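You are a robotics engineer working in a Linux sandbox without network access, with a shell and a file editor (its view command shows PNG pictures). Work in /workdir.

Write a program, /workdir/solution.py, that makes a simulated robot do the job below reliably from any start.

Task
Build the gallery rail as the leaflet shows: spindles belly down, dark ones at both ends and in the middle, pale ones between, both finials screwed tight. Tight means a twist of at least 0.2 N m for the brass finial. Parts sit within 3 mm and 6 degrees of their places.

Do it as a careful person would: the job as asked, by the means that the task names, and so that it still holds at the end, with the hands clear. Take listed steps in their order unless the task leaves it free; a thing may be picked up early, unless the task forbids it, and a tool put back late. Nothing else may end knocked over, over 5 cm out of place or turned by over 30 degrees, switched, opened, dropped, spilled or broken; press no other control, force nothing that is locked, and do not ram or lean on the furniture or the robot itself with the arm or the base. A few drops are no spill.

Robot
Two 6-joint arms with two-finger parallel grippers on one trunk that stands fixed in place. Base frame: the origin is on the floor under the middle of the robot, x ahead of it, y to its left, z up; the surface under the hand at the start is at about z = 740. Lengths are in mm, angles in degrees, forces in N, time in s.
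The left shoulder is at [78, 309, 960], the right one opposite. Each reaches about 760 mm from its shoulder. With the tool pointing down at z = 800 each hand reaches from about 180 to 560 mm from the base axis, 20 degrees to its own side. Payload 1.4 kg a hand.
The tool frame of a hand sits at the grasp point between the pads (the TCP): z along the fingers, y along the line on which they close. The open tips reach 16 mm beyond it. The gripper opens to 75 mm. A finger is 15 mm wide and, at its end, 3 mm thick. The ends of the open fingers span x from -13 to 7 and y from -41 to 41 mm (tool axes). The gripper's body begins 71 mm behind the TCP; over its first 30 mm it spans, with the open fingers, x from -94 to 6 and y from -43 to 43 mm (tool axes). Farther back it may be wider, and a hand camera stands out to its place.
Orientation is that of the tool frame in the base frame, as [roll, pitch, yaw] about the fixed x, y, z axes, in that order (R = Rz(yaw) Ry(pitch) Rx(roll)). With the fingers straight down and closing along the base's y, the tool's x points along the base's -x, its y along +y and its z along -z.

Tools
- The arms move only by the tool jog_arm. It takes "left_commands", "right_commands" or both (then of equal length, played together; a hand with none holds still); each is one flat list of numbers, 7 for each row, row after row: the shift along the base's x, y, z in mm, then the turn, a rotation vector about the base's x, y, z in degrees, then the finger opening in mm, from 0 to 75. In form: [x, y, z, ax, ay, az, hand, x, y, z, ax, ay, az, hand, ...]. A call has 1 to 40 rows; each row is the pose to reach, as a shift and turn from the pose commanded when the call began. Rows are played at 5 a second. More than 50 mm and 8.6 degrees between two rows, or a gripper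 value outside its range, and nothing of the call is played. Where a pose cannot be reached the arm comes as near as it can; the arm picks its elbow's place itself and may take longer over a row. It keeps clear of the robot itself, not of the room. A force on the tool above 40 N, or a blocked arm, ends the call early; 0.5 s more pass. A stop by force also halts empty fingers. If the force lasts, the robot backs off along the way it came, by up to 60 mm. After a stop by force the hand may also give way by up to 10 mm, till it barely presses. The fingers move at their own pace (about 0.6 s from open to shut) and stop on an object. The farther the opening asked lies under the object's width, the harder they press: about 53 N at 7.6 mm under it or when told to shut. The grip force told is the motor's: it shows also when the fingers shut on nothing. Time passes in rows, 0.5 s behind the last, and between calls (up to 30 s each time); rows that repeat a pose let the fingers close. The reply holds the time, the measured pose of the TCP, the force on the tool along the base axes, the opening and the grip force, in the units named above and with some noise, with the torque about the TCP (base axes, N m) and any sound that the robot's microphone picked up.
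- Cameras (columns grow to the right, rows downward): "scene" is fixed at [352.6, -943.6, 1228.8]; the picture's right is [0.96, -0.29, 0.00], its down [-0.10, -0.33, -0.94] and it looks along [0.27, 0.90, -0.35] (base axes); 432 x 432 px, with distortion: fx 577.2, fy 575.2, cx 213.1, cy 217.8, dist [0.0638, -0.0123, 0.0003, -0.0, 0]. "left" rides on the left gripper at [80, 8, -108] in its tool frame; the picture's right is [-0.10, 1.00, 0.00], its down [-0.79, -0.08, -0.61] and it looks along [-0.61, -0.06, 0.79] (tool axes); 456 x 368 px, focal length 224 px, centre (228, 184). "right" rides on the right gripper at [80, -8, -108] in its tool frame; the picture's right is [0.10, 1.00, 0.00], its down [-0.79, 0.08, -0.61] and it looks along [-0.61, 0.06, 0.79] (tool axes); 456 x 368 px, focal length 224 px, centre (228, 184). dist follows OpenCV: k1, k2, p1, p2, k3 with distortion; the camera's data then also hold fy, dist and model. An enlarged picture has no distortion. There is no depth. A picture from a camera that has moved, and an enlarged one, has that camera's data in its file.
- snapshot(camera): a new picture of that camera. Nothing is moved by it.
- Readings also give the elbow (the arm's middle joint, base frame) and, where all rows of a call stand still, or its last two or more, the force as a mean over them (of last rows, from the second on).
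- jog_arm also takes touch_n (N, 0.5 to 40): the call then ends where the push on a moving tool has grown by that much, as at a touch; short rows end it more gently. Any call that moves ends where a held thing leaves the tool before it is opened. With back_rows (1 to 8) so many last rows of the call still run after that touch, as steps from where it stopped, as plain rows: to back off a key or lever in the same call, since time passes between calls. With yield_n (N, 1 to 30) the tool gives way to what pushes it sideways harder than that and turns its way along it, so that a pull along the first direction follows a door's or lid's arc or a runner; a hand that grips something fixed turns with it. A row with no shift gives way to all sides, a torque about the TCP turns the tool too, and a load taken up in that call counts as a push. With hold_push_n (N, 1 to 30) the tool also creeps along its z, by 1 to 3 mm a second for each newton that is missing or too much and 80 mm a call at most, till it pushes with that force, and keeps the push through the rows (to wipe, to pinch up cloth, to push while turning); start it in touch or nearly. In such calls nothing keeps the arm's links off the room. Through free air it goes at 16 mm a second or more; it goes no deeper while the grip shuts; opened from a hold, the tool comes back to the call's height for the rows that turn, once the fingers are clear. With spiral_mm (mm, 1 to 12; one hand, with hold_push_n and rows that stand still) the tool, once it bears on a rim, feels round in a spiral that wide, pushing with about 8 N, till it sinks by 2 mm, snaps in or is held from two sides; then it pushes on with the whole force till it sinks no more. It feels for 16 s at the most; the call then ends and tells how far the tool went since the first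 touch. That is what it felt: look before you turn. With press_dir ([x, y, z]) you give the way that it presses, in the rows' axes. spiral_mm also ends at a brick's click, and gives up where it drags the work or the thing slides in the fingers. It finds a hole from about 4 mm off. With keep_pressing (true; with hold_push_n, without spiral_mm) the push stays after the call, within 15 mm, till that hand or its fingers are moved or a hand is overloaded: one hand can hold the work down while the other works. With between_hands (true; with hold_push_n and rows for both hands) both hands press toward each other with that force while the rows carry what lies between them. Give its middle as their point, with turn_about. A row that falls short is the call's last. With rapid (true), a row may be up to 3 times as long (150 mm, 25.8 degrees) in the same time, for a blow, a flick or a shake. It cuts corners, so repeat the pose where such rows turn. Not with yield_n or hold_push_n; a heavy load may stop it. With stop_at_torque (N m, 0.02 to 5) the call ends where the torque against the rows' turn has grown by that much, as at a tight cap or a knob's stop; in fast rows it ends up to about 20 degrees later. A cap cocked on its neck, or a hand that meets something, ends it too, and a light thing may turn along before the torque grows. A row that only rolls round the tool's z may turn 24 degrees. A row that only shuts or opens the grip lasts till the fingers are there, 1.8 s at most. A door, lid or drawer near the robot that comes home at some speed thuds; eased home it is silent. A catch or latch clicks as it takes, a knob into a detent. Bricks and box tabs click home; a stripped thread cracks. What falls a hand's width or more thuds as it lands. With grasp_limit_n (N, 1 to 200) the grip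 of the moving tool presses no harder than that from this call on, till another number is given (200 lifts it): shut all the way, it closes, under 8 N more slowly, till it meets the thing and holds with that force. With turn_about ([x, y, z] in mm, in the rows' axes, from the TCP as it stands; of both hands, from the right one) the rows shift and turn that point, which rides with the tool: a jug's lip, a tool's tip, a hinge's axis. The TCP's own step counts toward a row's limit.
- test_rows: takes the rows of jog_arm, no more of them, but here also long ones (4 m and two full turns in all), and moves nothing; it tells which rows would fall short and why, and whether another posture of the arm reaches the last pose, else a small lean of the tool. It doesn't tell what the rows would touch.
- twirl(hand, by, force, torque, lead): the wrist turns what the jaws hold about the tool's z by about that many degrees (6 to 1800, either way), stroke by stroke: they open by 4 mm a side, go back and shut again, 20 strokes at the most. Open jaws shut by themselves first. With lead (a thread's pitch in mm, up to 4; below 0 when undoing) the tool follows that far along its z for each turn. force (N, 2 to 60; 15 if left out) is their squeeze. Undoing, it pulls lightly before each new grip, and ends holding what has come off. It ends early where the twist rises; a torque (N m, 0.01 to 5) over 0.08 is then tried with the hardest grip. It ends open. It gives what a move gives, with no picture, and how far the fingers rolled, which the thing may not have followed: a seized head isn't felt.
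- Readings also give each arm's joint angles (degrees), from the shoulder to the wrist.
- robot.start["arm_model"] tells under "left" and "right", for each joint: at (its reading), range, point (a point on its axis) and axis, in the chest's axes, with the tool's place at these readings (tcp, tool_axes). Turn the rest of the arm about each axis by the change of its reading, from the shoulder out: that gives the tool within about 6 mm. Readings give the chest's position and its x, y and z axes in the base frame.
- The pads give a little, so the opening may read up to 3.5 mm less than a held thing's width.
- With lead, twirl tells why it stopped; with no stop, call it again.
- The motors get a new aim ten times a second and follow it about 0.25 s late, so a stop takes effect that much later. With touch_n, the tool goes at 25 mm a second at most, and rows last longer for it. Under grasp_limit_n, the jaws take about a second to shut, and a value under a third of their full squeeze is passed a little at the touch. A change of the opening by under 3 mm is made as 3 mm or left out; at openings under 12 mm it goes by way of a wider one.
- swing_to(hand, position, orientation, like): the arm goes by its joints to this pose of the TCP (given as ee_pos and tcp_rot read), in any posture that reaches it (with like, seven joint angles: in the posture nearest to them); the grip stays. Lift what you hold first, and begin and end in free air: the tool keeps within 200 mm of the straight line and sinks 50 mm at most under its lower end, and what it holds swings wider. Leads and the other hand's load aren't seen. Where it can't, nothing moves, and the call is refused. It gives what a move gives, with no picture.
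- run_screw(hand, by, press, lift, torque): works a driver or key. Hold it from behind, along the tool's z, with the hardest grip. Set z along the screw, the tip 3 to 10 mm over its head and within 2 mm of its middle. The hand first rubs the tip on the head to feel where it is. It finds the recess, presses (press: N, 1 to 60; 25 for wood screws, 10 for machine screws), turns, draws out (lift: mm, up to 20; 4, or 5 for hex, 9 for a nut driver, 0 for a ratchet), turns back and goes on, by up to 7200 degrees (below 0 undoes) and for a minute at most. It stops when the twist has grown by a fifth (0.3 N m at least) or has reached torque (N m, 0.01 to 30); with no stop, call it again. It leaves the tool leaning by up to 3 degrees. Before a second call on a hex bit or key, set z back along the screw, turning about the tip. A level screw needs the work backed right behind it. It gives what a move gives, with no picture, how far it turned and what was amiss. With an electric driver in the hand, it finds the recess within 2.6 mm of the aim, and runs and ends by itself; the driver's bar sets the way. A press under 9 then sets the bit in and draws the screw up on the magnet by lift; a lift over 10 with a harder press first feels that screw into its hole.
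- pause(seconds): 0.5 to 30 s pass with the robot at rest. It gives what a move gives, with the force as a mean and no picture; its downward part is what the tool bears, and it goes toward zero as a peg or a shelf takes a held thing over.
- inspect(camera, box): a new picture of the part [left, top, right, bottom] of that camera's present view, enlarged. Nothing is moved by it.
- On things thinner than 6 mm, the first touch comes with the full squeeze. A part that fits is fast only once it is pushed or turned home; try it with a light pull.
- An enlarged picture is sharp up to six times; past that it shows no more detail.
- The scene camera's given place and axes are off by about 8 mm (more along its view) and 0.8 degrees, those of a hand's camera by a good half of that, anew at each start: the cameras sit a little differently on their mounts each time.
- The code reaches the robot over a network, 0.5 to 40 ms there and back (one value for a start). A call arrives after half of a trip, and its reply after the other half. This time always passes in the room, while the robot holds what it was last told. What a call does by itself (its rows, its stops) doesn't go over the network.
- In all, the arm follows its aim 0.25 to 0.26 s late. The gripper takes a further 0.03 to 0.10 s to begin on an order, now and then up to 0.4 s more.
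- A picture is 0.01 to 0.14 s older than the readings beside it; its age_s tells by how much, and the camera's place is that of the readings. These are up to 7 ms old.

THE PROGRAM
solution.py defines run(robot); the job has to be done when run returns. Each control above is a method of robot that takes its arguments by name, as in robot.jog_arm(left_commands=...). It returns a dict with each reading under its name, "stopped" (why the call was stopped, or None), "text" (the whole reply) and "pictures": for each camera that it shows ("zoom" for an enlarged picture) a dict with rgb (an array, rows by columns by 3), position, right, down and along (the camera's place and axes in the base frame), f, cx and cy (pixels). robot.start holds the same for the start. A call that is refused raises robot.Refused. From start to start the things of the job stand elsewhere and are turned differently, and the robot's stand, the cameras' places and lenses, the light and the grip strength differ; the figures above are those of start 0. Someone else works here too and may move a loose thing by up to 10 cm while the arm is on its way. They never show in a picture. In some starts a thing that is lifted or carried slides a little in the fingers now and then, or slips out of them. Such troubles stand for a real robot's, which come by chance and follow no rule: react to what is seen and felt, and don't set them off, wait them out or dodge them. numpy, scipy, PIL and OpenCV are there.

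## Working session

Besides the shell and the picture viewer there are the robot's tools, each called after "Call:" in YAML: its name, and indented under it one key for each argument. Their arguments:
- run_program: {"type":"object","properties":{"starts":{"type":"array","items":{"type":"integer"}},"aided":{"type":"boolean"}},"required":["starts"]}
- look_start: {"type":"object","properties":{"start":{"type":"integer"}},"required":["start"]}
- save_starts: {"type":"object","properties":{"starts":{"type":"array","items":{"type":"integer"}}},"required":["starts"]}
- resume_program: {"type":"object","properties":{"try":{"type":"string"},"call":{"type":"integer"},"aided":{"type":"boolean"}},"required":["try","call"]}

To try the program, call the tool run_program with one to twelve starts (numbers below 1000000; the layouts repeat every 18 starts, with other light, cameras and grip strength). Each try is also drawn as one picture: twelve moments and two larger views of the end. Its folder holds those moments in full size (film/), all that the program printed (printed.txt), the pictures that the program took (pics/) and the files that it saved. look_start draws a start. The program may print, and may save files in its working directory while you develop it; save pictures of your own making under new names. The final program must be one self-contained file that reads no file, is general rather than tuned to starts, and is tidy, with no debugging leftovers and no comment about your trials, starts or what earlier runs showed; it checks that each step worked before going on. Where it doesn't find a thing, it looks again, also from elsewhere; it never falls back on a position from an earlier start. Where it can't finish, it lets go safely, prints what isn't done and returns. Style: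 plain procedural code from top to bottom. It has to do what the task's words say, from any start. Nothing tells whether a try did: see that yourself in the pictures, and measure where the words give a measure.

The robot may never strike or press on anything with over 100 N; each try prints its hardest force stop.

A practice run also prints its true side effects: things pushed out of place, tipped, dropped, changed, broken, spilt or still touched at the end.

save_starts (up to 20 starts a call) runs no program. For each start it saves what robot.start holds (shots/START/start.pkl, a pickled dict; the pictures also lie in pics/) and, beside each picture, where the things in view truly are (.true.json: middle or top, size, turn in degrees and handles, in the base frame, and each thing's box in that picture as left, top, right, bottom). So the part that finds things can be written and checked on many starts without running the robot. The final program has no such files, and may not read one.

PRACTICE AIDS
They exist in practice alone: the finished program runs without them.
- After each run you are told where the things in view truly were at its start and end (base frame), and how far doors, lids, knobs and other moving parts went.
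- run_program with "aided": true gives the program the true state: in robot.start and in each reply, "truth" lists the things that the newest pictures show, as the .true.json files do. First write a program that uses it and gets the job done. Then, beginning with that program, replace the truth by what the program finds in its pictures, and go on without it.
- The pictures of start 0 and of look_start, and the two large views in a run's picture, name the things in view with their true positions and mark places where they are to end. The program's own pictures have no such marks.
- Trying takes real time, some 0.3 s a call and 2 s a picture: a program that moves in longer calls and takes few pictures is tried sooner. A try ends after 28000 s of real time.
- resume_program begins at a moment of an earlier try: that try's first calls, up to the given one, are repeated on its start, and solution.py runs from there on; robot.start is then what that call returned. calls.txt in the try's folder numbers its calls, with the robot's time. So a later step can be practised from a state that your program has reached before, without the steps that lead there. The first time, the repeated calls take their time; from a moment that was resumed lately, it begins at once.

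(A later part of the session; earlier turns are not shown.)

```bash
cd /workdir && cat src/60_plan.py
```

```text
# ---------------------------------------------------------------- choosing a grip

def cloud(parts):
    """Balls (x, y, z, radius) that stand for the parts, given as (kind, pose)."""
    balls = [np.zeros((0, 4))]
    for kind, pose in parts:
        if kind in BOARD:
            length, width, _ = BOARD[kind]
            along, across = np.meshgrid(np.linspace(-0.5, 0.5, int(length / 6)) * length, np.linspace(-0.5, 0.5, 5) * width)
            radii = (np.abs(across.ravel()) < 0.4 * width) * width / 8
            balls.append(np.c_[on_board(kind, pose, along.ravel(), across.ravel()) - np.outer(radii, UP), radii])
        else:
            heights = np.arange(0.4 * radius_of(kind), length_of(kind) - 2, 3)
            balls.append(np.c_[along_axis(pose, heights), np.interp(heights, *np.transpose(PROFILE[kind]))])
    return np.vstack(balls)


def hand_corners(tool):
    boxes = [list(itertools.product(*box.T)) for box in HAND_BOXES]
    return tool[0] + np.vstack(boxes) @ tool[1].T


def finger_points(tool, opening):
    return tool[0] + np.vstack([finger_corners(opening, side) for side in (-1, 1)]) @ tool[1].T


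def clearance(tool, opening, balls):
    """How far the hand keeps from the balls, and its body from the table and the trunk."""
    local = (balls[:, :3] - tool[0]) @ tool[1]
    x, y, z = local.T
    heights, thick, reach = np.array(FINGER[::-1]).T
    half = np.interp(z, heights, thick) / 2
    beyond = [np.c_[np.maximum(x - 7, -np.interp(z, heights, reach) - x), np.abs(np.abs(y) - opening / 2 - half) - half,
                    np.maximum(z - 16, heights[0] - z)]]
    beyond += [np.maximum(low - local, local - high) for low, high in HAND_BOXES]
    nearest = (np.linalg.norm(np.maximum(beyond, 0), axis=2) - balls[:, 3]).min(initial=50)
    corners = hand_corners(tool)
    sideways = np.c_[corners[:, 0], np.abs(corners[:, 1]), corners[:, 2]]
    return min(nearest, corners[:, 2].min() - TABLE, ((sideways - TRUNK) * [1, 0.4, 1]).max(1).min())


def above(tool, load=None, level=CLEAR):
    """The pose raised till the hand and its load, given as (kind, pose in the tool), are over a level."""
    points = [hand_corners(tool), finger_points(tool, 40)]
    if load:
        points.append(convex_pieces(load[0], compose(tool, load[1])).reshape(-1, 3))
    return shifted(tool, max(0, level - np.vstack(points)[:, 2].min()) * UP)


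def pitch_of(tool):
    return np.degrees(np.arctan2(-tool[1][2, 0], -tool[1][2, 2]))


def approach(tool, load=None):
    """Where the way down to a grip begins; a hand that leans far forward comes in at a slant."""
    top = above(tool, load)
    back = 3.5 * max(0, pitch_of(tool) - 45) * min(1, (top[0][2] - tool[0][2]) / 100)
    return shifted(top, -back * np.cross(tool[1][:, 1], UP))


def pose_cost(job, hand, tool, top, opening, balls):
    """How awkward a tool pose is, with the way down to it from top; infinite if it can't be had."""
    arm = job["arm"][hand]
    if np.linalg.norm((tool[0] - 130 * tool[1][:, 2] - arm["points"][0])[:2]) > 660:
        return np.inf
    if tool[1][2, 2] > -0.2 or hand_corners(tool)[:, 2].min() < TABLE + 1.5:
        return np.inf
    slanted = np.linalg.norm((top[0] - tool[0])[:2]) > 3
    free = min(clearance(shifted(tool, t * (top[0] - tool[0])), opening, balls) for t in np.arange(0, 0.9 if slanted else 0.1, 0.2))
    if free < 1.5:
        return np.inf
    q, room = joints_for(arm, tool)
    if room > 2:
        room = min(room, joints_for(arm, top, q)[1])
    if room <= 2:
        return np.inf
    # A nearly straight elbow makes the arm wander.
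    tight = max(0, 12 - free) ** 2 + max(0, 12 - room) ** 2 + max(0, 72 - q[2]) ** 2 / 6
    return tight / 8 + abs(pitch_of(tool) - 15) / 10 + abs(q[5]) / 45 + abs(q[4] - 90) / 30


def opening_for(kind):
    return 2 * GRIP_RADIUS[kind] + 14


def lowest(kind, pose):
    return convex_pieces(kind, pose)[..., 2].min()


def gripping(point, rotation, floor):
    """The tool's pose at a point, raised till the fingers clear a floor."""
    return shifted((point, rotation), max(0, floor + 3 - finger_points((point, rotation), 0)[:, 2].min()) * UP)


def grips(kind, pose):
    """The tool poses that grip a turned part squarely, each with the part's pose in the tool."""
    axis, floor = pose[1][:, 2], lowest(kind, pose)
    if upright(pose):
        rotations = [tool_rotation(yaw, pitch) for yaw in range(-120, 121, 15) for pitch in (0, 15, 25, 35, 43, 50, 57, 63, 67)]
    else:
        rotations = [tool_rotation(heading(way * axis), pitch) for way in (1, -1) for pitch in range(-45, 56, 5)]
    for rotation in rotations:
        tool, across = gripping(along_axis(pose, GRIP_AT[kind]), rotation, floor), unit(np.cross(rotation[:, 1], axis))
        yield tool, compose(inverse(tool), (pose[0], np.c_[across, np.cross(axis, across), axis]))


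def spins(point):
    """The poses of a turned part that stands at a point."""
    return [(np.array(point, float), yawed(yaw)) for yaw in range(-180, 180, 15)]


def best_goal(job, hand, load, goals, balls, start):
    """The least awkward of some poses for a hand's load, and how awkward it is."""
    ends = [compose(goal, inverse(load[1])) for goal in goals]
    costs = [pose_cost(job, hand, end, above(end, load), opening_for(load[0]), balls) + np.linalg.norm(end[0] - start) / 300
             for end in ends]
    return goals[int(np.argmin(costs))], min(costs)


def best_grip(job, thing, goals, pose=None):
    """The least awkward way to take a part, from its own pose or another, to one of some poses, or None."""
    kind = thing["kind"]
    balls, plans = cloud(solids(job, thing)), []
    for hand in HANDS:
        ends = {}
        for tool, held in grips(kind, pose or thing["pose"]):
            key = tuple(np.round(np.r_[held[0], 20 * held[1][:, 2]]))
            if key in ends and ends[key][1] == np.inf:
                continue
            cost = pose_cost(job, hand, tool, approach(tool, (kind, held)), opening_for(kind), balls)
            if cost < np.inf and key not in ends:
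                ends[key] = best_goal(job, hand, (kind, held), goals, balls, tool[0])
            if cost < np.inf and ends[key][1] < np.inf:
                plans.append({"cost": cost + ends[key][1], "at goal": ends[key][1], "goal": ends[key][0],
                              "hand": hand, "tool": tool, "held": held, "opening": opening_for(kind)})
    return min(plans, key=lambda plan: plan["cost"], default=None)


def free_spots(job, thing, reserved=()):
    """The best open places for setting a part down: one for each hand, and one that both reach."""
    balls, spots = cloud(solids(job, thing) + list(reserved)), []
    for hands in (["left"], ["right"], HANDS):
        places = np.array(list(itertools.product(range(250, 440, 15), range(-520, 521, 20), [TABLE])))
        free = np.linalg.norm(places[:, None, :2] - balls[:, :2], axis=2).min(1)
        reach = np.max([np.linalg.norm((places - job["arm"][hand]["points"][0])[:, :2], axis=1) for hand in hands], axis=0)
        spots.append(places[np.argmin(np.maximum(0, 110 - free) + 0.4 * np.abs(reach - 310))])
    return spots


def step_aside(job, thing, goals=None, reserved=()):
    """A plan that stands a part on an open place, or else lays it there, so that it can go on to one of the goals; or None."""
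    kind, spots = thing["kind"], free_spots(job, thing, reserved)
    on_end = [spins(spot) for spot in spots if kind != "spindle"]
    on_side = [[compose(lying(kind, spot, angle), (ZERO, yawed(roll))) for roll in (0, 180)]
               for spot in spots for angle in range(0, 360, 30)]
    for rests in (on_end, on_side):
        plans = []
        for plan in filter(None, (best_grip(job, thing, poses) for poses in rests)):
            onward = (best_grip(job, thing, goals[::2], plan["goal"]) if goals
                      else {"cost": abs(plan["goal"][0][1] - thing["pose"][0][1]) / 100})
            if onward:
                plans.append((plan["cost"] + 2 * onward["cost"], plan))
        if plans:
            return min(plans, key=lambda option: option[0])[1]
    return None


def makeshift_grip(job, thing, reserved):
    """A plan that fetches a part to an open place with the jaws askew to it, or with their very tips; or None."""
    kind, pose = thing["kind"], thing["pose"]
    balls, floor, options = cloud(solids(job, thing)), lowest(kind, pose), []
    for hand, yaw, pitch, short in itertools.product(HANDS, range(-180, 180, 10), (*range(-30, 45, 10), 45, 48, 51, 54), (0, 5, 10)):
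        slant = abs(wrap(yaw - heading(pose[1][:, 2]), 180)) * (not upright(pose))
        if slant <= 45 or kind == "finial":
            rotation, opening = tool_rotation(yaw, pitch), opening_for(kind) + min(16, slant / 2)
            tool = gripping(along_axis(pose, min(GRIP_AT[kind], 0.6 * length_of(kind))) - short * rotation[:, 2], rotation, floor)
            cost = pose_cost(job, hand, tool, approach(tool), opening, balls) + min(slant, 95 - slant) / 3 + short
            options.append({"cost": cost, "hand": hand, "tool": tool, "held": compose(inverse(tool), pose), "opening": opening})
    plan = min(options, key=lambda option: option["cost"])
    rests = [(spot + (pose[0][2] - floor) * UP, yawed(angle) @ pose[1])
             for spot in free_spots(job, thing, reserved) for angle in range(0, 360, 15)]
    # A part whose top points away from the robot is the easiest to stand up.
    for choice in ([rest for rest in rests if upright(rest) or rest[1][0, 2] > 0.3], rests):
        plan["goal"], more = best_goal(job, plan["hand"], (kind, plan["held"]), choice, balls, plan["tool"][0])
        if plan["cost"] + more < np.inf:
            return plan
    return None


def rail_path(job):
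    """Poses for drawing the bottom rail near, between the blocks. It shoves the top rail before it and then backs off."""
    pose, paths = job["bottom"]["pose"], []
    blocks = cloud([(kind, place) for kind, place in solids(job) if kind == "block"])[:, :3]
    start = np.r_[pose[0][:2], heading(pose[1][:, 0])]
    nearest = WORK_X - RAILS_APART + (BOARD["bottom"][1] + BOARD["top"][1]) / 2
    for y in range(-150, 151, 10):
        path = [board_pose(place) for place in (*np.linspace(start, [nearest, y, 90], 7)[1:], [WORK_X, y, 90])]
        free = min(distance_to("bottom", step, blocks).min(initial=100) for step in path)
        paths.append((10 * max(0, 35 - free) + abs(y), path))
    return min(paths, key=lambda option: option[0])[1]


def handle_grip(job, hand, handle, path):
    """The best tool pose for gripping a rod or its post, and for following the bottom rail along a path."""
    kind, rail = handle["kind"], job["bottom"]["pose"]
    fixed = cloud(solids(job, job["top"], job["bottom"], *(thing for thing in job["things"] if thing["on"] is job["bottom"])))
    options = []
    for tool, _ in grips(kind, handle["pose"]):
        cost = pose_cost(job, hand, tool, approach(tool), opening_for(kind), cloud(solids(job, handle)))
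        for pose in (compose(step, compose(inverse(rail), tool)) for step in path if cost < np.inf):
            cost += pose_cost(job, hand, pose, pose, opening_for(kind), fixed) / 3
        options.append((cost, tool))
    cost, tool = min(options, key=lambda option: option[0])
    if cost == np.inf:
        raise Trouble("the bottom rail can't be drawn near")
    return tool


def watch_pose(job, hand, point, working):
    """A pose from which a hand's camera sees a point from the side, while the other tool is at a working pose."""
    arm, other = job["arm"][hand], job["arm"][OTHER[hand]]
    joints = forward(other, joints_for(other, working)[0])[1]
    busy = np.vstack([hand_corners(working), working[0], np.linspace(joints[2], joints[4], 6)])
    facing = unit((point - compose(working, other["mount"])[0]) * [1, 1, 0])
    sights, options = point + np.outer([1, 12, 30, 50], UP), []
    for way, distance, slope in itertools.product((25, 40, 55, 70, 85, 100), (280, 340, 420), (0.55, 0.8)):
        rotation = tool_rotation(-SIDE[hand] * way, 65 - np.degrees(np.arctan(slope)))
        forth = yawed(-SIDE[hand] * way)[:, 0]
        eye = point + distance * (slope * UP - forth)
        tool = eye - rotation @ arm["mount"][0], rotation
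        apart = np.linalg.norm(np.vstack([hand_corners(tool), tool[0]])[:, None] - busy, axis=2).min()
        if apart > 110 and above(tool)[0][2] < tool[0][2] + 1 and joints_for(arm, tool)[1] > 5:
            hidden = sum(hidden_by(kind, pose, sights, eye).sum() for kind, pose in solids(job) if kind != "rod")
            options.append((hidden + 4 * (forth @ facing) ** 2 + abs(way - 60) / 40 + distance / 300 + slope + 100 / apart, tool))
    if not options:
        raise Trouble(f"the {hand} hand has no place to watch from")
    return min(options, key=lambda option: option[0])[1]
```

```bash
cd /workdir && cat src/70_skills.py
```

```text
# ---------------------------------------------------------------- taking and setting down

def sag(job, hand):
    """How far the tool is above its command; this grows when it bears on something."""
    return read_pose(job, hand)[0][2] - job["command"][hand][0][2]


def misses_of(job, aims):
    """How far the tools are from their aims, each given as (a point in the tool, the place where it belongs)."""
    misses = {hand: placed(here(job, hand), point) - place for hand, (point, place) in aims.items()}
    if len(aims) == len(job["load"]) == 2:
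        # Hands that hold one rail can't work off different misses along it.
        along = unit(aims["left"][1] - aims["right"][1])
        excess = along * ((misses["left"] - misses["right"]) @ along) / 2
        misses = {hand: misses[hand] - SIDE[hand] * excess for hand in HANDS}
    return misses


def steer(job, misses, rises):
    """One step that works off some of the tools' sideways misses."""
    play(job, {hand: [shifted(job["command"][hand], np.r_[np.clip(-0.7 * miss[:2], -2.5, 2.5), rises[hand]])]
               for hand, miss in misses.items()})
    check_loads(job)


def wiggle(job, hands, radius):
    circles = [radius * yawed(angle)[:, 0] for angle in range(0, 720, 60)] + [ZERO]
    play(job, {hand: [shifted(job["command"][hand], shift) for shift in circles] for hand in hands})


def creep(job, aims, end, tolerance, slack=0):
    """Lowers the tools step by step, steering them over their aims, till they are end mm above them.

    The joints stick and lag, so each step goes by the readings. What comes to rest more than slack mm early
    has caught on an edge, and is wiggled. Tells whether the tools got there.
    """
    radii = [1.5, 2, 2.5, 3, 4]
    for _ in range(60):
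        misses = misses_of(job, aims)
        if any(np.linalg.norm(miss[:2]) > 30 for miss in misses.values()):
            raise Trouble("a hand didn't get where it was sent")
        aligned = all(np.linalg.norm(miss[:2]) < tolerance or miss[2] < -2 for miss in misses.values())
        resting = {hand: sag(job, hand) > 9 for hand in aims}
        short = [hand for hand, miss in misses.items() if miss[2] > end + slack * resting[hand]]
        if aligned and not short:
            return True
        if any(resting[hand] for hand in short):
            if not radii:
                return False
            wiggle(job, aims, radii.pop(0))
            misses = misses_of(job, aims)
        heights = {hand: miss[2] - max(end, 0) for hand, miss in misses.items()}
        sinking = [hand for hand in short if (aligned or heights[hand] > 4) and sag(job, hand) < 11]
        steer(job, misses, {hand: -np.clip(0.6 * height - 1.2, 1.2, 7) * (hand in sinking) for hand, height in heights.items()})
    return False


def ease_up(job, hands, height):
    """Raises the tools straight up, step by step."""
    aims = {hand: (ZERO, here(job, hand)[0]) for hand in hands}
    for _ in range(int(height / 2) + 6):
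        misses = misses_of(job, aims)
        if all(miss[2] > height for miss in misses.values()):
            return
        steer(job, misses, dict.fromkeys(hands, 4))


def nudge(job, shifts, step=3):
    """Shifts the hands' commands, whatever the tools then do."""
    return play(job, line(job, job["command"], {hand: shifted(job["command"][hand], shift) for hand, shift in shifts.items()}, step))


def ends_of(kind, pose):
    return along_axis(pose, np.array([0, length_of(kind)]))


def look_again(job, hand, thing, search):
    """Fits a loose part anew from close by. Tells whether it rests in the way that it seemed to."""
    kind = thing["kind"]
    view = look_at(job, hand, ends_of(kind, thing["pose"]), radius_of(kind) + search + 6)

    def tried(pose):
        return fit_resting([view], kind, thing["colour"], pose, solids(job, thing), search, 2 * search + 2)

    fits = [tried(thing["pose"])]
    if kind == "finial" and search > 3 and fits[0][1] < 0.7:
        fits += [tried(pose) for pose in finial_rests(middle_of(thing), solids(job))]
    pose, fit = max(fits, key=lambda option: option[1] + 0.1 * (option is fits[0]))
    if fit < GOOD_FIT:
        # A part that the gallery hides from here has to be taken on the earlier looks.
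        if job["top"]["seat"] and hidden_share(view, core_points(kind, thing["pose"]), solids(job, thing)) > 0.6:
            return True
        thing.update(seen=False, seat=None)
        raise Trouble(f"a {kind} isn't where it was")
    if thing["on"] and not thing["seat"]:
        set_pose(job, thing["on"], shifted(thing["on"]["pose"], pose[0] - thing["pose"][0]))
    thing["pose"] = pose
    return pose is fits[0][0]


def make_way(job, hand, point):
    """Parks the other hand if it is near where a hand has to go."""
    if SIDE[hand] * (point[1] - here(job, OTHER[hand])[0][1]) < 300:
        park(job, [OTHER[hand]])


def first_sight(job, hand, thing, tool):
    """The highest pose on the way down to a grip from which the hand's camera sees the whole part."""
    arm, top = job["arm"][hand], approach(tool)
    for share in np.linspace(1, 0.3, 8):
        pose = shifted(tool, share * (top[0] - tool[0]))
        if project(dict(arm, camera=compose(pose, true_mount(arm))), ends_of(thing["kind"], thing["pose"]))[0][:, 1].min() > 25:
            break
    return pose


def take(job, thing, plan):
    """Grips a part as planned, and lifts it clear. Gives False if the part rests otherwise than the plan has it."""
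    kind, hand, tool = thing["kind"], plan["hand"], plan["tool"]
    on_part = compose(inverse(thing["pose"]), tool)
    job["opening"][hand] = plan["opening"]
    make_way(job, hand, tool[0])
    fly(job, {hand: approach(tool)})
    travel(job, {hand: first_sight(job, hand, thing, tool)}, 15)
    if not look_again(job, hand, thing, 9):
        return False
    travel(job, {hand: shifted(compose(thing["pose"], on_part), 10 * UP)}, 15)
    look_again(job, hand, thing, 3)
    tool = compose(thing["pose"], on_part)
    if not creep(job, {hand: (ZERO, tool[0])}, 2, 1.2, 3):
        raise Trouble(f"the {hand} hand doesn't get down to a {kind}")
    set_fingers(job, {hand: 0})
    if not 2 * GRIP_RADIUS[kind] - 7 < gap(job, hand) < plan["opening"] - 11:
        set_fingers(job, {hand: plan["opening"]})
        raise Trouble(f"the {hand} hand missed a {kind}")
    # The jaws have centred the part between them.
    offset = compose(inverse(here(job, hand)), tool)
    job["load"][hand] = kind, compose((offset[0] * [1, 0, 1], offset[1]), plan["held"])
    job["carried"] = thing
    thing.update(seen=False, on=None)
    ease_up(job, [hand], TENON if kind == "spindle" else 3)
    travel(job, {hand: approach(tool, job["load"][hand])}, 15)
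    return True


def relax(job, hands):
    """Takes the strain out of the arms, so that they don't jump when the fingers open."""
    play(job, {hand: [read_pose(job, hand)] for hand in hands})


def let_go(job, openings):
    """Opens the fingers and takes them up clear."""
    job.update(load={}, carried=None)
    relax(job, openings)
    set_fingers(job, openings)
    travel(job, {hand: approach(here(job, hand)) for hand in openings}, 12)
    rise(job, openings)


def fit_load(job, hand, views):
    """Fits the held part, which may have slid along its length or swung between the pads."""
    kind, held = job["load"][hand]
    tool = views[0]["tool"]
    pose, closing = compose(tool, held), tool[1][:, 1]
    axis, across = pose[1][:, 2], np.cross(pose[1][:, 2], closing)
    for search in (4, 14):
        freedoms = [slide(axis, search, search), slide(closing, 2, 1), slide(across, 3, 3),
                    swivel(closing, tool[0], search, 1.5 * search - 4), swivel(across, tool[0], 1)]
        fitted, share, _ = fit_outline(views, kind, pose, freedoms)
        if share > 0.5:
            job["load"][hand] = kind, compose(inverse(tool), fitted)
            return
    raise Trouble(f"the {kind} in the {hand} hand can't be made out")


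def set_down(job, hand, goal):
    """Sets the carried part on the table."""
    kind, held = job["load"][hand]
    make_way(job, hand, goal[0])
    fly(job, {hand: above(compose(goal, inverse(held)), (kind, held))})
    travel(job, {hand: compose(shifted(goal, 15 * UP), inverse(held))}, 15)
    if not creep(job, {hand: (held[0], goal[0])}, 1.5, 5, 15):
        raise Trouble(f"a {kind} doesn't get down to the table")
    nudge(job, {hand: -4 * UP})
    job["carried"].update(pose=(np.r_[placed(here(job, hand), held[0])[:2], goal[0][2]], goal[1]), seen=True)
    let_go(job, {hand: gap(job, hand) + 16})


def set_aside(job, thing, plan, reserved=()):
    """Moves a part to an open place as planned; with no plan, it grips it as best it can."""
    plan = plan or makeshift_grip(job, thing, reserved)
    if not plan:
        thing["seen"] = False
        raise Trouble(f"a {thing['kind']} can't be gripped where it is")
    if take(job, thing, plan):
        set_down(job, plan["hand"], plan["goal"])


def put_away(job):
    """Puts the carried part on an open place: on its end if it can stand, else as flat as the grip allows."""
    (hand, load), = job["load"].items()
    kind, balls, spots = load[0], cloud(solids(job)), free_spots(job, job["carried"])
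    for tilt in (0, 90, 70, 50, 30, 10)[kind == "spindle":]:
        lift = radius_of(kind) * np.sin(np.radians(tilt)) * UP
        goals = [(spot + lift, yawed(angle) @ turn([0, way * tilt, 0]))
                 for spot in spots for angle in range(0, 360, 20) for way in (1, -1)]
        goal, cost = best_goal(job, hand, load, goals, balls, here(job, hand)[0])
        if cost < np.inf:
            return set_down(job, hand, goal)
    raise Trouble(f"there is no place to put a {kind} down")


def bring(job, thing, goals):
    """Gets a part in hand with a grip that suits one of the goals, setting it down in between as needed. Gives hand and goal."""
    if thing is job["carried"]:
        (hand, load), = job["load"].items()
        goal, cost = best_goal(job, hand, load, goals, cloud(solids(job)), here(job, hand)[0])
        if cost < np.inf:
            return hand, goal
        put_away(job)
    for regrips in range(6):
        plan = best_grip(job, thing, goals)
        aside = None if plan and (regrips or plan["at goal"] < 9) else step_aside(job, thing, goals)
        if aside or not plan:
            set_aside(job, thing, aside)
        elif take(job, thing, plan):
            return plan["hand"], plan["goal"]
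    raise Trouble(f"no grip on a {thing['kind']} suits its seat")


# ---------------------------------------------------------------- drawing the rails near

def look_round(job, change):
    """Looks over the table with both hands and finds all loose things anew."""
    views = []
    for hand in HANDS:
        make_way(job, hand, ZERO)
        job["opening"][hand] = 0
        for spot in ROUND:
            fly(job, {hand: lookout(hand, np.add(spot, change))})
            views += look_wide(job, hand)
            for view in views[-2:] if hand in job["load"] else ():
                kind, held = job["load"][hand]
                view["free"] = free_mask(view) * (1 - silhouette(view, [(kind, compose(view["tool"], held))], 4))
    survey(job, views)


def look_at_rail(job, hand, rail, search):
    """Fits a rail anew from close by. Its holes repeat, so the end of one that lies bare has to be where the wood ends."""
    kind = rail["kind"]
    near = on_board(kind, rail["pose"], SIDE[hand] * 180)
    view = look_at(job, hand, on_board(kind, rail["pose"], SIDE[hand] * np.array([100, 245])), 40)
    freedoms = [slide(way, search, search) for way in np.eye(3)[:2]] + [swivel(UP, near, 0.5)]
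    pose, share, found = fit_outline([view], kind, rail["pose"], freedoms, in_the_way([view], near[None], solids(job, rail), 90))
    (within, beyond), shown = colour_at([view], "red", on_board(kind, pose, SIDE[hand] * np.array([[228], [262]]), [-8, 0, 8]))
    off_end = (shown[0].all() and within.mean() < 0.3) or (kind == "top" and beyond.mean() > 0.7)
    if share < GOOD_FIT or found < 30 or (off_end and not rail["seat"]):
        raise Trouble(f"the {kind} rail isn't where it was")
    return pose


def locate_rail(job, rail, search):
    """Fits a rail anew, each hand looking at its own end. Gives its pose as each hand sees it."""
    poses = {hand: look_at_rail(job, hand, rail, search) for hand in HANDS}
    left, right = (on_board(rail["kind"], poses[hand], SIDE[hand] * 180) for hand in HANDS)
    set_pose(job, rail, board_pose(np.r_[(left + right)[:2] / 2, heading(left - right)]))
    return poses


def draw_near(job):
    """Clears the way and draws both rails toward the robot, holding the bottom one by its rods."""
    bottom, top = job["bottom"], job["top"]
    path = rail_path(job)
    shoved = board_pose([WORK_X - RAILS_APART, top["pose"][0][1], 90])
    swept = [("bottom", pose) for pose in [bottom["pose"]] + path]
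    swept += [("top", (place, pose[1])) for pose in (top["pose"], shoved) for place in np.linspace(top["pose"][0], shoved[0], 6)]
    for thing in job["things"]:
        loose = thing["kind"] in PROFILE and thing["seen"] and not thing["on"]
        for _ in range(2 * loose):
            if min(distance_to(*place, ends_of(thing["kind"], thing["pose"])).min() for place in swept) < 30:
                set_aside(job, thing, step_aside(job, thing, reserved=swept), swept)
    handles = {hand: at_end(job, "post", SIDE[hand]) or at_end(job, "rod", SIDE[hand]) for hand in HANDS}
    tools = {hand: handle_grip(job, hand, handles[hand], path) for hand in HANDS}
    openings = {hand: opening_for(handles[hand]["kind"]) + 6 for hand in HANDS}
    job["opening"].update(openings)
    fly(job, {hand: approach(tools[hand]) for hand in HANDS})
    on_rail = {hand: compose(inverse(bottom["pose"]), tools[hand]) for hand in HANDS}
    tools = {hand: compose(pose, on_rail[hand]) for hand, pose in locate_rail(job, bottom, 7).items()}
    travel(job, {hand: shifted(tools[hand], 10 * UP) for hand in HANDS}, 15)
    creep(job, {hand: (ZERO, tools[hand][0]) for hand in HANDS}, 3, 1.5)
    set_fingers(job, dict.fromkeys(HANDS, 0))
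    if any(gap(job, hand) < 2 for hand in HANDS):
        raise Trouble("the bottom rail's rods were missed")
    on_rail = {hand: compose(inverse(bottom["pose"]), here(job, hand)) for hand in HANDS}
    for pose in path:
        travel(job, {hand: compose(pose, on_rail[hand]) for hand in HANDS}, 10)
    set_pose(job, bottom, path[-1])
    set_pose(job, top, shoved if top["pose"][0][0] > shoved[0][0] else top["pose"])
    let_go(job, openings)
    locate_rail(job, bottom, 10)


# ---------------------------------------------------------------- setting parts in

def across_view(view, point, search):
    """The two freedoms of shifting that a view can tell at a point."""
    ray = unit(point - view["camera"][0])
    sideways = unit(np.cross(ray, UP))
    return [slide(sideways, 4, search), slide(np.cross(sideways, ray), 0.5, search)]


def shift_gallery(job, point, shift):
    """Notes that one point of the gallery has shifted, taking it that the far end has kept still."""
    middle, axes = job["bottom"]["pose"]
    along, across = (point - middle) @ axes[:, 0], shift @ axes[:, 1]
    swing = across * along / (along ** 2 + ROD_AT ** 2)
    set_pose(job, job["bottom"], (middle + shift - swing * along * axes[:, 1], yawed(np.degrees(swing)) @ axes))


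def sight(job, hand, seat):
    """Looks with both hands at the held part and at the rail or rod that takes it. Gives the point where it enters."""
    kind, held = job["load"][hand]
    host = {"post": at_end(job, "rod", seat[2]), "spindle": job["bottom"], "finial": job["top"]}[kind]
    part, pose = (kind, compose(here(job, hand), held)), host["pose"]
    mouth = expected = seat_pose(job, seat)[0] + seat[4] * UP
    points = np.vstack([ends_of(*part), mouth - 10 * UP])
    views = [look_at(job, hand, points, 30), look_at(job, OTHER[hand], points, 20)]
    for view in views:
        others = in_the_way([view], mouth[None], solids(job, host), 130) + [part]
        turning, fits = [swivel(UP, mouth, 0.2)] * (host["kind"] in BOARD), []
        for search in (2, 7, 16):
            if len(fits) < 2 or max(share for _, share, _ in fits) < 0.7:
                fits.append(fit_outline([view], host["kind"], pose, across_view(view, mouth, search) + turning, others))
        fitted, share, found = max(fits, key=lambda fit: fit[2])
        if share < 0.35 or found < 15:
            raise Trouble(f"the place for a {kind} can't be made out")
        shift = compose(fitted, compose(inverse(pose), standing(mouth)))[0] - mouth
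        if view is views[0]:
            pose, mouth = fitted, mouth + shift
        else:
            view.update(camera=shifted(view["camera"], -shift), tool=shifted(view["tool"], -shift),
                        beside=[(views[0]["tool"], views[0]["gap"])])
            del view["free"]
    fit_load(job, hand, views)
    if np.linalg.norm((mouth - expected)[:2]) > 2.5:
        shift_gallery(job, expected, (mouth - expected) * [1, 1, 0])
    if kind == "finial":
        # The rod has some play in the top rail's hole.
        rod = standing(mouth - length_of("rod") * UP)
        others = [("top", pose), ("post", rod), (kind, compose(views[0]["tool"], job["load"][hand][1]))]
        rod, share, found = fit_outline(views, "rod", rod, [slide(way, 1, 1.5) for way in np.eye(3)[:2]], others)
        if share > 0.4 and found > 10:
            return along_axis(rod, length_of("rod"))
    return mouth


def straighten(job, hand):
    """Turns the held part upright about its foot, if it leans."""
    tool = here(job, hand)
    foot, axes = compose(tool, job["load"][hand][1])
    if np.linalg.norm(axes[:2, 2]) > np.radians(1.5):
        rotation, (p, commanded) = shortest_turn(axes[:, 2], UP), job["command"][hand]
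        end = p + (rotation - np.eye(3)) @ (tool[0] - foot), rotation @ commanded
        play(job, line(job, job["command"], {hand: end}, 3))


def set_in(job, hand, goal, seat):
    """Brings the held part over its socket or rod, steers it in and presses it home, looking before each step."""
    kind, depth = seat[0], seat[4]
    hover = compose(shifted(goal, (depth + 20) * UP), inverse(job["load"][hand][1]))
    fly(job, {hand: above(hover, job["load"][hand]), OTHER[hand]: watch_pose(job, OTHER[hand], goal[0] + depth * UP, hover)})
    travel(job, {hand: hover}, 15)
    for step in itertools.count():
        mouth = sight(job, hand, seat)
        foot = job["load"][hand][1][0]
        height = placed(here(job, hand), foot)[2] - mouth[2]
        # The wrist gives about as much as a finial sinks, so only a look tells that it is on its thread.
        if kind == "finial" and height < -depth / 2:
            break
        if step > (13 if height > 1.8 else 16):
            raise Trouble(f"a {kind} doesn't go in")
        if height > 1.8:
            straighten(job, hand)
        if height > 10:
            creep(job, {hand: (foot, mouth)}, 5, 1)
        elif height > 1.8:
            aim = mouth + 0.8 * (step > 3) * yawed(70 * step)[:, 0]
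            home = (creep(job, {hand: (foot, aim)}, -min(5, depth / 2), 0.6)
                    and creep(job, {hand: (foot, mouth - depth * UP)}, 1.5, 5, min(4, depth / 3)))
            if kind != "finial":
                if home:
                    break
                ease_up(job, [hand], mouth[2] + 4 - placed(here(job, hand), foot)[2])
        else:
            ease_up(job, [hand], 4 - height)
    nudge(job, {hand: -(5 + max(0, placed(here(job, hand), foot)[2] - goal[0][2] - 2)) * UP})
    wiggle(job, [hand], 1.5)


def next_part(job, kind):
    """The loose part to build in next, and its seat: from the left, and spindles from the ends inward."""
    seats = open_seats(job, kind)
    parts = [thing for thing in job["things"]
             if thing["kind"] == kind and not thing["seat"] and (thing["seen"] or thing is job["carried"])]
    if not parts:
        raise Trouble(f"a {kind} is missing")
    middle = job["bottom"]["pose"][0][1]
    thing = min(parts, key=lambda part: (part is not job["carried"], part["pose"][0][1] < middle,
                                         part["pose"][0][0] if kind == "spindle" else -part["pose"][0][1]))
    side = -1 if thing["pose"][0][1] < middle and (kind == "spindle" or len(parts) == 1) else 1
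    return thing, max((seat for seat in seats if seat[1] == thing["colour"]), key=lambda seat: side * seat[2])


def fit_part(job, kind):
    """Builds in one post, spindle or finial, and looks whether it stands in its seat."""
    thing, seat = next_part(job, kind)
    hand, goal = bring(job, thing, spins(seat_pose(job, seat)[0]))
    set_in(job, hand, goal, seat)
    goal = seat_pose(job, seat)
    thing.update(pose=goal, seen=True, turns=0.0)
    let_go(job, {hand: opening_for(kind)})
    views = [look_at(job, looking, ends_of(kind, goal), 25) for looking in HANDS]
    thing["seen"] = max(fit_resting([view], kind, thing["colour"], goal, solids(job, thing), 3)[1] for view in views) > GOOD_FIT
    if not thing["seen"]:
        raise Trouble(f"a {kind} doesn't stand in its seat")
    thing.update(on=job["bottom"], seat=seat)
```

```bash
cd /workdir && cat src/75_top.py src/80_screw.py src/90_main.py; cat dev/hook.py dev/lg.sh
```

```text
# ---------------------------------------------------------------- the top rail

def end_grip(job, hand, poses):
    """The best pose, in the top rail's frame, for a tool that holds it across near one end through some poses."""
    balls, options = cloud(solids(job, job["top"])), []
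    for along, pitch in itertools.product(range(150, 200, 10), range(0, 41, 5)):
        grip = np.array([SIDE[hand] * along, 0, 0.0]), tool_rotation(90 + SIDE[hand] * 90, pitch)
        grip = shifted(grip, (3 - finger_points(grip, 0)[:, 2].min()) * UP)
        tools = [compose(pose, grip) for pose in poses]
        view = dict(job["arm"][hand], camera=compose(grip, true_mount(job["arm"][hand])))
        row = project(view, np.array([SIDE[hand] * (ROD_AT + 14), 0, -45]))[0][1]
        cost = sum(pose_cost(job, hand, tool, shifted(tool, 45 * UP), opening_for("top"), balls) for tool in tools)
        options.append((cost + max(0, 16 - row) + row / 30, grip))
    cost, grip = min(options, key=lambda option: option[0])
    if cost == np.inf:
        raise Trouble("the top rail can't be gripped where it is")
    return grip


def carry_top(job, pose, step):
    travel(job, {hand: compose(pose, inverse(held)) for hand, (_, held) in job["load"].items()}, step)


def take_top(job, seat):
    """Grips the top rail with both hands and lifts it over the gallery's height."""
    top = job["top"]
    job["opening"].update(dict.fromkeys(HANDS, opening_for("top")))
    grips = {hand: end_grip(job, hand, [top["pose"], seat]) for hand in HANDS}
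    fly(job, {hand: approach(compose(top["pose"], grips[hand])) for hand in HANDS})
    locate_rail(job, top, 22)
    travel(job, {hand: shifted(compose(top["pose"], grips[hand]), 22 * UP) for hand in HANDS}, 15)
    seen = locate_rail(job, top, 4)
    creep(job, {hand: (ZERO, placed(seen[hand], grips[hand][0])) for hand in HANDS}, 1, 1.2)
    set_fingers(job, dict.fromkeys(HANDS, 0))
    if any(abs(gap(job, hand) + 2 - BOARD["top"][1]) > 4 for hand in HANDS):
        raise Trouble("the top rail was missed")
    job["load"].update({hand: ("top", compose(inverse(here(job, hand)), seen[hand])) for hand in HANDS})
    job["carried"], top["seen"] = top, False
    carry_top(job, shifted(top["pose"], (CLEAR + 8 - TABLE) * UP), 12)


def lay_top(job):
    """Lays the top rail back where it was taken from."""
    top = job["top"]
    travel(job, {hand: shifted(here(job, hand), max(0, CLEAR + 20 - here(job, hand)[0][2]) * UP) for hand in job["load"]}, 8)
    for height in (CLEAR - TABLE, 15):
        carry_top(job, shifted(top["pose"], height * UP), 10)
    creep(job, {hand: (ZERO, compose(top["pose"], inverse(held))[0]) for hand, (_, held) in job["load"].items()}, 1, 5, 15)
    top["seen"] = True
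    let_go(job, dict.fromkeys(HANDS, opening_for("top")))


def sight_end(job, hand):
    """Looks at the held rail's end and at the rod beside it. Gives the aim that brings the rail's hole onto the rod."""
    hole, rod = SIDE[hand] * ROD_AT * np.eye(3)[0], at_end(job, "rod", SIDE[hand])["pose"]
    rail = compose(here(job, hand), job["load"][hand][1])
    view = look_at(job, hand, np.array([placed(rail, hole), placed(rail, 0.8 * hole), along_axis(rod, 75)]), 24)
    lengthwise, across, _ = rail[1].T
    freedoms = [slide(lengthwise, 8, 14), slide(across, 3, 3), slide(UP, 1), swivel(across, view["tool"][0], 0.5),
                swivel(UP, view["tool"][0], 0.5)]
    rail, share, _ = fit_outline([view], "top", rail, freedoms)
    if share < GOOD_FIT:
        raise Trouble(f"the top rail in the {hand} hand can't be made out")
    job["load"][hand] = "top", compose(inverse(view["tool"]), rail)
    rod, share, _ = fit_outline([view], "stem", rod, [slide(way, 6, 8) for way in np.eye(3)[:2]], [("top", rail)])
    if share < GOOD_FIT:
        raise Trouble("the rods aren't where they were")
    return placed(job["load"][hand][1], hole), along_axis(rod, length_of("rod"))


def fit_top(job):
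    """Sets the top rail on the rods and the spindles, and presses it home."""
    seat, = open_seats(job, "top")
    pose, depth = seat_pose(job, seat), seat[4]
    take_top(job, pose)
    for _ in range(4):
        carry_top(job, shifted(pose, (depth + 16) * UP + 45 * pose[1][:, 1]), 10)
        aims = {hand: sight_end(job, hand) for hand in HANDS}
        carry_top(job, shifted(pose, (depth + 14) * UP), 8)
        home = {hand: (point, place - depth * UP) for hand, (point, place) in aims.items()}
        if creep(job, aims, -6, 0.6) and creep(job, home, 1.5, 5, 3):
            nudge(job, dict.fromkeys(HANDS, -10 * UP))
            job["top"].update(pose=pose, seen=True, on=job["bottom"], seat=seat)
            return let_go(job, dict.fromkeys(HANDS, opening_for("top")))
        ease_up(job, HANDS, depth)
    raise Trouble("the top rail doesn't go on")


# ---------------------------------------------------------------- screwing the finials down

def yaw_of(tool):
    return heading(np.cross(tool[1][:, 1], UP))


def stroke_ends(job, hand, finial, centre):
    """The yaws, from and to, of the least awkward clockwise stroke about an upright line."""
    balls, yaws = cloud(solids(job, finial)), np.arange(165, -166, -15)
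    tools = [(centre, tool_rotation(yaw, 0)) for yaw in yaws]
    costs = np.array([pose_cost(job, hand, tool, approach(tool), opening_for("finial"), balls) for tool in tools])
    for steps in (11, 9, 7, 5):
        sums = [costs[first:first + steps + 1].sum() for first in range(len(yaws) - steps)]
        if min(sums) < np.inf:
            return yaws[np.argmin(sums)], yaws[np.argmin(sums) + steps]
    raise Trouble("there is no room to turn a finial")


def roll(job, hand, centre, yaw, step, **options):
    """Turns an upright tool about its point to a yaw, by some degrees a row. Tells why it was stopped."""
    start = yaw + wrap(yaw_of(here(job, hand)) - yaw + 90 * np.sign(step)) - 90 * np.sign(step)
    yaws = np.r_[np.arange(start, yaw, step), yaw, yaw]
    return play(job, {hand: [motor_pose(job, hand, (centre, tool_rotation(each, 0))) for each in yaws]}, **options)


def centre_on(job, hand, centre):
    for _ in range(4):
        misses = misses_of(job, {hand: (ZERO, centre)})
        if np.linalg.norm(misses[hand][:2]) < 1:
            return
        steer(job, misses, {hand: 0})


def hold_gallery(job, hand):
    """Grips the top rail near one end, so that the gallery can't swing round."""
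    top = job["top"]
    grip = end_grip(job, hand, [top["pose"]])
    job["opening"][hand] = opening_for("top")
    fly(job, {hand: above(shifted(compose(top["pose"], grip), 35 * UP))})
    creep(job, {hand: (ZERO, placed(look_at_rail(job, hand, top, 14), grip[0]))}, 2, 1)
    set_fingers(job, {hand: 0})
    if abs(gap(job, hand) + 2 - BOARD["top"][1]) > 4:
        raise Trouble("the top rail was missed")


def twist_of(job, hand):
    """The torque against a clockwise turn, beyond what is read while a finial runs free."""
    return job["reading"][hand + "_ft_torque"][2] - min(0.12, np.median(job["idle"][hand]))


def tighten(job, hand, centre, last, twists):
    """Turns on in small steps, to a last yaw at most, and adds each step's twist to a list. Tells whether it got tight."""
    for yaw in np.arange(yaw_of(here(job, hand)) - 5, last, -5):
        if play(job, {hand: [motor_pose(job, hand, (centre, tool_rotation(yaw, 0)))] * 2}):
            raise Trouble("the turning of a finial was stopped")
        twists.append(twist_of(job, hand))
        # Single readings are rough, so it takes a run of high ones, or many that are high enough.
        if np.sum(twists[-5:]) / 5 > TWIST or np.sum(np.greater(twists, LEAST_TWIST)) > 26:
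            return True
    return False


def screw_down(job, finial):
    """Screws a finial home stroke by stroke, the last ones slowly, while the other hand holds the gallery."""
    hand, opening = "left" if finial["seat"][2] > 0 else "right", opening_for("finial")
    centre = seat_pose(job, finial["seat"])[0] + (GRIP_AT["finial"] - 3) * UP
    first, last = stroke_ends(job, hand, finial, centre)
    park(job, [hand])
    hold_gallery(job, OTHER[hand])
    job["opening"][hand] = opening
    fly(job, {hand: (centre + 32 * UP, tool_rotation(first, 0))})
    centre[:2] = on_board("top", look_at_rail(job, hand, job["top"], 14), finial["seat"][2])[:2]
    creep(job, {hand: (ZERO, centre)}, 2, 1)
    snug, twists = finial["turns"] > FINIAL_TURNS, []
    while finial["turns"] < FINIAL_TURNS + 3:
        centre_on(job, hand, centre)
        set_fingers(job, {hand: 0})
        if abs(gap(job, hand) + 2 - 2 * GRIP_RADIUS["finial"]) > 4:
            finial.update(seen=False, seat=None)
            raise Trouble("a finial was missed")
        before = here(job, hand)
        if snug:
            finial["tight"] = tighten(job, hand, centre - UP, last, twists)
        else:
            stopped = roll(job, hand, centre - 2 * UP, last, -7.5, stop_at_torque=0.15)
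            snug = bool(stopped) or twist_of(job, hand) > 0.12
            job["idle"][hand] += [job["reading"][hand + "_ft_torque"][2]] * (not snug)
        after = here(job, hand)
        finial["turns"] += abs(wrap(yaw_of(before) - yaw_of(after) - 90) + 90) / 360
        finial["pose"] = shifted(seat_pose(job, finial["seat"]), -min(finial["turns"], FINIAL_TURNS) * UP)
        if finial["tight"]:
            return let_go(job, {hand: opening, OTHER[hand]: opening_for("top")})
        if not snug:
            # The finial's axis lies about midway between the tool's places before and after half a turn.
            centre[:2] = (before[0] + after[0])[:2] / 2
        relax(job, [hand])
        set_fingers(job, {hand: opening})
        roll(job, hand, centre, first, 7.5)
    raise Trouble("a finial doesn't get tight")


# ---------------------------------------------------------------- the job

def begin(robot):
    job = {"robot": robot, "reading": dict(robot.start), "opening": dict.fromkeys(HANDS, 75), "lag": dict.fromkeys(HANDS, 0.0),
           "arm": {hand: read_arm(robot.start, hand) for hand in HANDS}, "load": {}, "carried": None, "things": [],
           "idle": {hand: [0.06] for hand in HANDS}}
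    job["command"] = {hand: read_pose(job, hand) for hand in HANDS}
    return job


def take_stock(job):
    """Calibrates the arms and finds all things."""
    park(job, HANDS)
    rails, views = calibrate(job)
    for kind, colour, count in KIT:
        for _ in range(count):
            thing = new_thing(job, kind, colour, rails.get(kind))
            if kind in RAILS:
                job[kind] = thing
    for side in (1, -1):
        seat = "rod", None, side * ROD_AT, BOARD["bottom"][2], 0
        new_thing(job, "rod", None, seat_pose(job, seat), job["bottom"], seat)
    survey(job, views)


def build(job):
    """Does the leaflet's steps that are still open."""
    for kind in RAILS:
        if not job[kind]["seen"]:
            raise Trouble(f"the {kind} rail is missing")
    if on_board("bottom", job["bottom"]["pose"], [-ROD_AT, ROD_AT])[:, 0].max() > WORK_X + 25 and not job["top"]["seat"]:
        if job["carried"]:
            put_away(job)
        draw_near(job)
    for kind in ("post", "spindle"):
        while open_seats(job, kind):
            fit_part(job, kind)
    if open_seats(job, "top"):
        fit_top(job)
    while open_seats(job, "finial") or loose_finials(job):
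        if loose_finials(job) and not job["carried"]:
            screw_down(job, loose_finials(job)[0])
        else:
            fit_part(job, "finial")


def loose_finials(job):
    return [thing for thing in job["things"] if thing["kind"] == "finial" and thing["seat"] and not thing["tight"]]


def free_hands(job):
    """Opens the hands that carry nothing, lays the top rail back, and lifts both hands clear."""
    relax(job, HANDS)
    if job["carried"] and job["carried"]["kind"] == "top":
        lay_top(job)
    for hand, (kind, held) in list(job["load"].items()):
        # A finial that has caught its thread would take the gallery along.
        ways = [placed(here(job, hand), held[0]) - seat_pose(job, seat)[0] for seat in open_seats(job, "finial")]
        if kind == "finial" and any(way[2] < 2.5 and np.linalg.norm(way) < 20 for way in ways):
            job.update(load={}, carried=None)
    set_fingers(job, {hand: 0 if hand in job["load"] else min(75, gap(job, hand) + 14) for hand in HANDS})
    travel(job, {hand: approach(here(job, hand), job["load"].get(hand)) for hand in HANDS}, 10)
    rise(job, HANDS)


def left_undone(job):
    steps = [f"{len(open_seats(job, kind))} {name} not set" for kind, name in
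             (("post", "post(s)"), ("spindle", "spindle(s)"), ("top", "top rail"), ("finial", "finial(s)")) if open_seats(job, kind)]
    return steps + ["a finial not tight" for _ in loose_finials(job)]


def run(robot):
    job = begin(robot)
    for attempt in range(12):
        try:
            if attempt:
                free_hands(job)
            if job["things"]:
                look_round(job, ELSEWHERE[(attempt - 1) % 3])
            else:
                take_stock(job)
            build(job)
            break
        except (Trouble, robot.Refused) as trouble:
            print(f"Looking again: {trouble}.")
    try:
        free_hands(job)
        if job["carried"]:
            put_away(job)
        park(job, HANDS)
    except (Trouble, robot.Refused) as trouble:
        print(f"The hands aren't clear: {trouble}.")
    undone = left_undone(job)
    print("Not done: " + ", ".join(undone) + "." if undone else "The gallery rail is built, and both finials are tight.")

# ======== dev hooks
import pickle,time,traceback,sys,os,glob
np.set_printoptions(precision=2,suppress=True,linewidth=200)
_OUT=open('out.txt','w'); VIEWS=[]; JOB={}
def log(*a):
    j=JOB.get('job'); print('[%5.0f c%d v%d]'%(j['reading']['time_s'] if j else 0,JOB.get('calls',0),len(VIEWS)),*a,file=_OUT,flush=True)
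class Counted:
    def __init__(s,r): s.r=r; s.start=r.start; s.Refused=r.Refused
    def __getattr__(s,n):
        def f(**k):
            r=getattr(s.r,n)(**k)
            JOB['calls']=JOB.get('calls',0)+1
            if r.get('truth'): JOB['truth']=r['truth']
            extra=[l for l in r['text'].split('\n') if not l.startswith(('left_','right_','chest','time_s','taken','left joints','right joints','truth')) and 'times; it has' not in l]
            if extra or r.get('stopped'): log('   <',n,r.get('stopped'),'|'.join(extra)[:400])
            return r
        return f
_begin=begin
def begin(robot):
    JOB['job']=_begin(Counted(robot)); return JOB['job']
_look=look
def look(job,hand,box=None):
    v=_look(job,hand,box); v['n']=len(VIEWS); v['call']=JOB['calls']; w={k:x for k,x in v.items() if k!='rgb'}; w['load']=dict(job['load']); w['solids']=solids(job); VIEWS.append(w); return v
def dump(name='views.pkl',**extra):
    j=JOB['job']
    pickle.dump(dict(views=VIEWS,arm=j['arm'],fits=FITS,**extra),open(name,'wb'))
def checkpoint(name):
    j=JOB['job']; state={k:x for k,x in j.items() if k!='robot'}; state['reading']={k:x for k,x in j['reading'].items() if k not in('pictures','truth')}
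    pickle.dump(state,open('ck_%d.pkl'%JOB['calls'],'wb')); log('CHECKPOINT',name,JOB['calls'])
def restore(robot):
    """finds the checkpoint whose readings match robot.start"""
    for f in sorted(glob.glob('/workdir/runs/*/ck_*.pkl'),reverse=True):
        s=pickle.load(open(f,'rb'))
        if abs(s['reading']['time_s']-robot.start['time_s'])<0.5 and all(np.abs(np.subtract(s['reading'][h+'_ee_pos'],robot.start[h+'_ee_pos'])).max()<6 for h in HANDS):
            s['reading'].update(robot.start)
            s['robot']=Counted(robot); JOB['job']=s; JOB['calls']=int(f.split('ck_')[1][:-4]); log('restored',f); return s
    raise RuntimeError('no checkpoint')
FITS=[]
_fit_outline=fit_outline
def fit_outline(views,kind,pose,freedoms,others=()):
    r=_fit_outline(views,kind,pose,freedoms,others)
    caller=sys._getframe(1).f_code.co_name; c2=sys._getframe(2).f_code.co_name
    stack=[f.name for f in traceback.extract_stack()]
    if 'n' in views[0] and not {'survey','calibrate'}&set(stack):
        for v in views: FITS.append(dict(n=v['n'],camera=v['camera'],tool=v['tool'],beside=v.get('beside',[]),kind=kind,start=pose,pose=r[0],share=r[1],found=r[2],caller=caller,others=list(others),freedoms=freedoms))
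        ref=0 if kind not in BOARD else np.clip((views[0]['tool'][0]-pose[0])@pose[1][:,0],-235,235)*np.eye(3)[0]
        log('    fit',caller,kind,'v%d'%views[0]['n'],'share %.2f n %d'%(r[1],r[2]),'moved',r[0][0]+r[0][1]@(ref+ZERO)-pose[0]-pose[1]@(ref+ZERO),'turn',turn_vector(r[0][1]@pose[1].T))
    return r
def desc(t): return '%s yaw %.0f pitch %.0f'%(t[0].round(1),heading(np.cross(t[1][:,1],UP)),pitch_of(t))
def traced(name,fmt):
    f=globals()[name]
    def g(*a,**k):
        log('>',name,fmt(*a,**k)); return f(*a,**k)
    globals()[name]=g
def show_things(job):
    for t in job['things']: log('  thing',t['kind'],t['colour'],None if t['pose'] is None else (t['pose'][0].round(1),'up' if upright(t['pose']) else 'LYING %.0f'%heading(t['pose'][1][:,2]),round(heading(t['pose'][1][:,0]))),'' if t['seen'] else 'UNSEEN','done' if t['seat'] else '')
_creep=creep; _play=play; TRACK=[]
def play(job,paths,**o):
    r=_play(job,paths,**o)
    if TRACK: TRACK[-1]()
    return r
def creep(job,aims,end,tolerance,slack=0):
    rows=[]
    def f(): rows.append('|'.join('%.1f,%.1f,%.1f'%tuple(placed(here(job,h),p)-q) for h,(p,q) in aims.items()))
    f(); TRACK.append(f); TROWS[0]=rows
    try: r=_creep(job,aims,end,tolerance,slack)
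    finally: TRACK.pop()
    log('    creep',end,r,len(rows),' '.join(rows),'lag',*['%.1f'%sag(job,h) for h in aims]); return r
TROWS=[[]]; _wiggle=wiggle
def wiggle(job,hands,radius):
    TROWS[0].append('W%.1f'%radius); return _wiggle(job,hands,radius)
_ease_up=ease_up
def ease_up(job,hands,height):
    rows=[]; p0={h:here(job,h)[0] for h in hands}
    def f(): rows.append('|'.join('%.1f,%.1f,%.1f'%tuple(here(job,h)[0]-p0[h]) for h in hands))
    TRACK.append(f)
    try: _ease_up(job,hands,height)
    finally: TRACK.pop()
    log('    ease_up',' '.join(rows))
_set_fingers=set_fingers
def set_fingers(job,openings,**o):
    before={h:here(job,h)[0] for h in openings}
    r=_set_fingers(job,openings,**o); log('    fingers',openings,[(before[h].round(1),(here(job,h)[0]-before[h]).round(1),gap(job,h),job['reading'][h+'_grip_force']) for h in openings]); return r
traced('take',lambda job,thing,plan:(plan['hand'],thing['kind'],thing['colour'],desc(plan['tool']),'->',desc(compose(plan['goal'],inverse(plan['held']))),round(plan['cost'],1)))
VERBOSE=[0]
_play2=play
def play(job,paths,**o):
    r=_play2(job,paths,**o)
    if VERBOSE[0]:
        for h,path in paths.items():
            rp=read_pose(job,h); c=job['command'][h]; q=read_joints(job,h); qc,miss=solve_joints(job['arm'][h],c,q)
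            log('      play',h,len(path),'cmd',c[0].round(1),'read-cmd',(rp[0]-c[0]).round(1),turn_vector(rp[1]@c[1].T).round(1),'q',np.array(job['reading'][h+'_joint angles']),'dq',(q-qc).round(2),'F',job['reading'][h+'_force'])
    return r

def after(name,f):
    g=globals()[name]
    def h(*a,**k):
        r=g(*a,**k); f(r,*a,**k); return r
    globals()[name]=h
_Tinit=Trouble.__init__
def _init(s,*a): log('TROUBLE',*a,'@',' < '.join(f.name for f in traceback.extract_stack()[-2:-9:-1] if f.name not in('h','g'))); _Tinit(s,*a)
Trouble.__init__=_init
after('take_stock',lambda r,job:(show_things(job),checkpoint('stock')))
after('look_round',lambda r,job,*a:(show_things(job),checkpoint('round')))
after('draw_near',lambda r,job:checkpoint('drawn'))
after('fit_part',lambda r,job,k:checkpoint(k))
after('fit_top',lambda r,job:checkpoint('top'))
after('screw_down',lambda r,job,f:(log('TIGHT turns %.2f'%f['turns']),checkpoint('tight')))
def _rolled(r,job,hand,centre,yaw,step,**o):
    if step<0: rd=job['reading']; log('    roll',step,'stop' if r else '','miss',(here(job,hand)[0]-centre).round(1),'centre',centre.round(1),'yaw %.1f'%yaw_of(here(job,hand)),'T',rd[hand+'_ft_torque'][2])
after('roll',_rolled)
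_tighten=tighten
def tighten(job,hand,centre,last,tw):
    rows=[]; TRACK.append(lambda:rows.append('%.0f:%.2f(%.0f,%.0f)'%(yaw_of(here(job,hand)),twist_of(job,hand),*(here(job,hand)[0]-centre)[:2])))
    try: return _tighten(job,hand,centre,last,tw)
    finally: TRACK.pop(); log('    tighten idle %.2f'%np.median(job['idle'][hand]),' '.join(rows))
_fit_resting=fit_resting
def fit_resting(views,kind,colour,pose,known,search,turning=0):
    r=_fit_resting(views,kind,colour,pose,known,search,turning); c=sys._getframe(1).f_code.co_name
    if c in('look_again','find_in_seats') or sys._getframe(2).f_code.co_name=='fit_part': log('    resting',c,kind,colour,'fit %.2f'%r[1])
    return r
_run=run
def run(robot):
    try: _run(robot)
    except Exception: log(traceback.format_exc()); print('CRASH',traceback.format_exc()[-300:])
    dump()
def _sighted(r,job,hand,seat):
    part=compose(here(job,hand),job['load'][hand][1]); log('    sight foot',(part[0]-r).round(1),'tilt',np.degrees(part[1][:2,2]).round(1),'mouth',r.round(1))
after('sight',_sighted)
#!/bin/bash
# lg.sh RUN [from] [to] : log lines by robot time, without bulk
f=$(ls -d /workdir/runs/$1* | head -1)/out.txt
awk -v a=${2:-0} -v b=${3:-99999} '{t=$0; sub(/^\[ */,"",t); t=t+0; if($0 !~ /^\[/ || (t>=a && t<=b)) print}' $f | grep -v "  thing" | cut -c1-${W:-220}
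```

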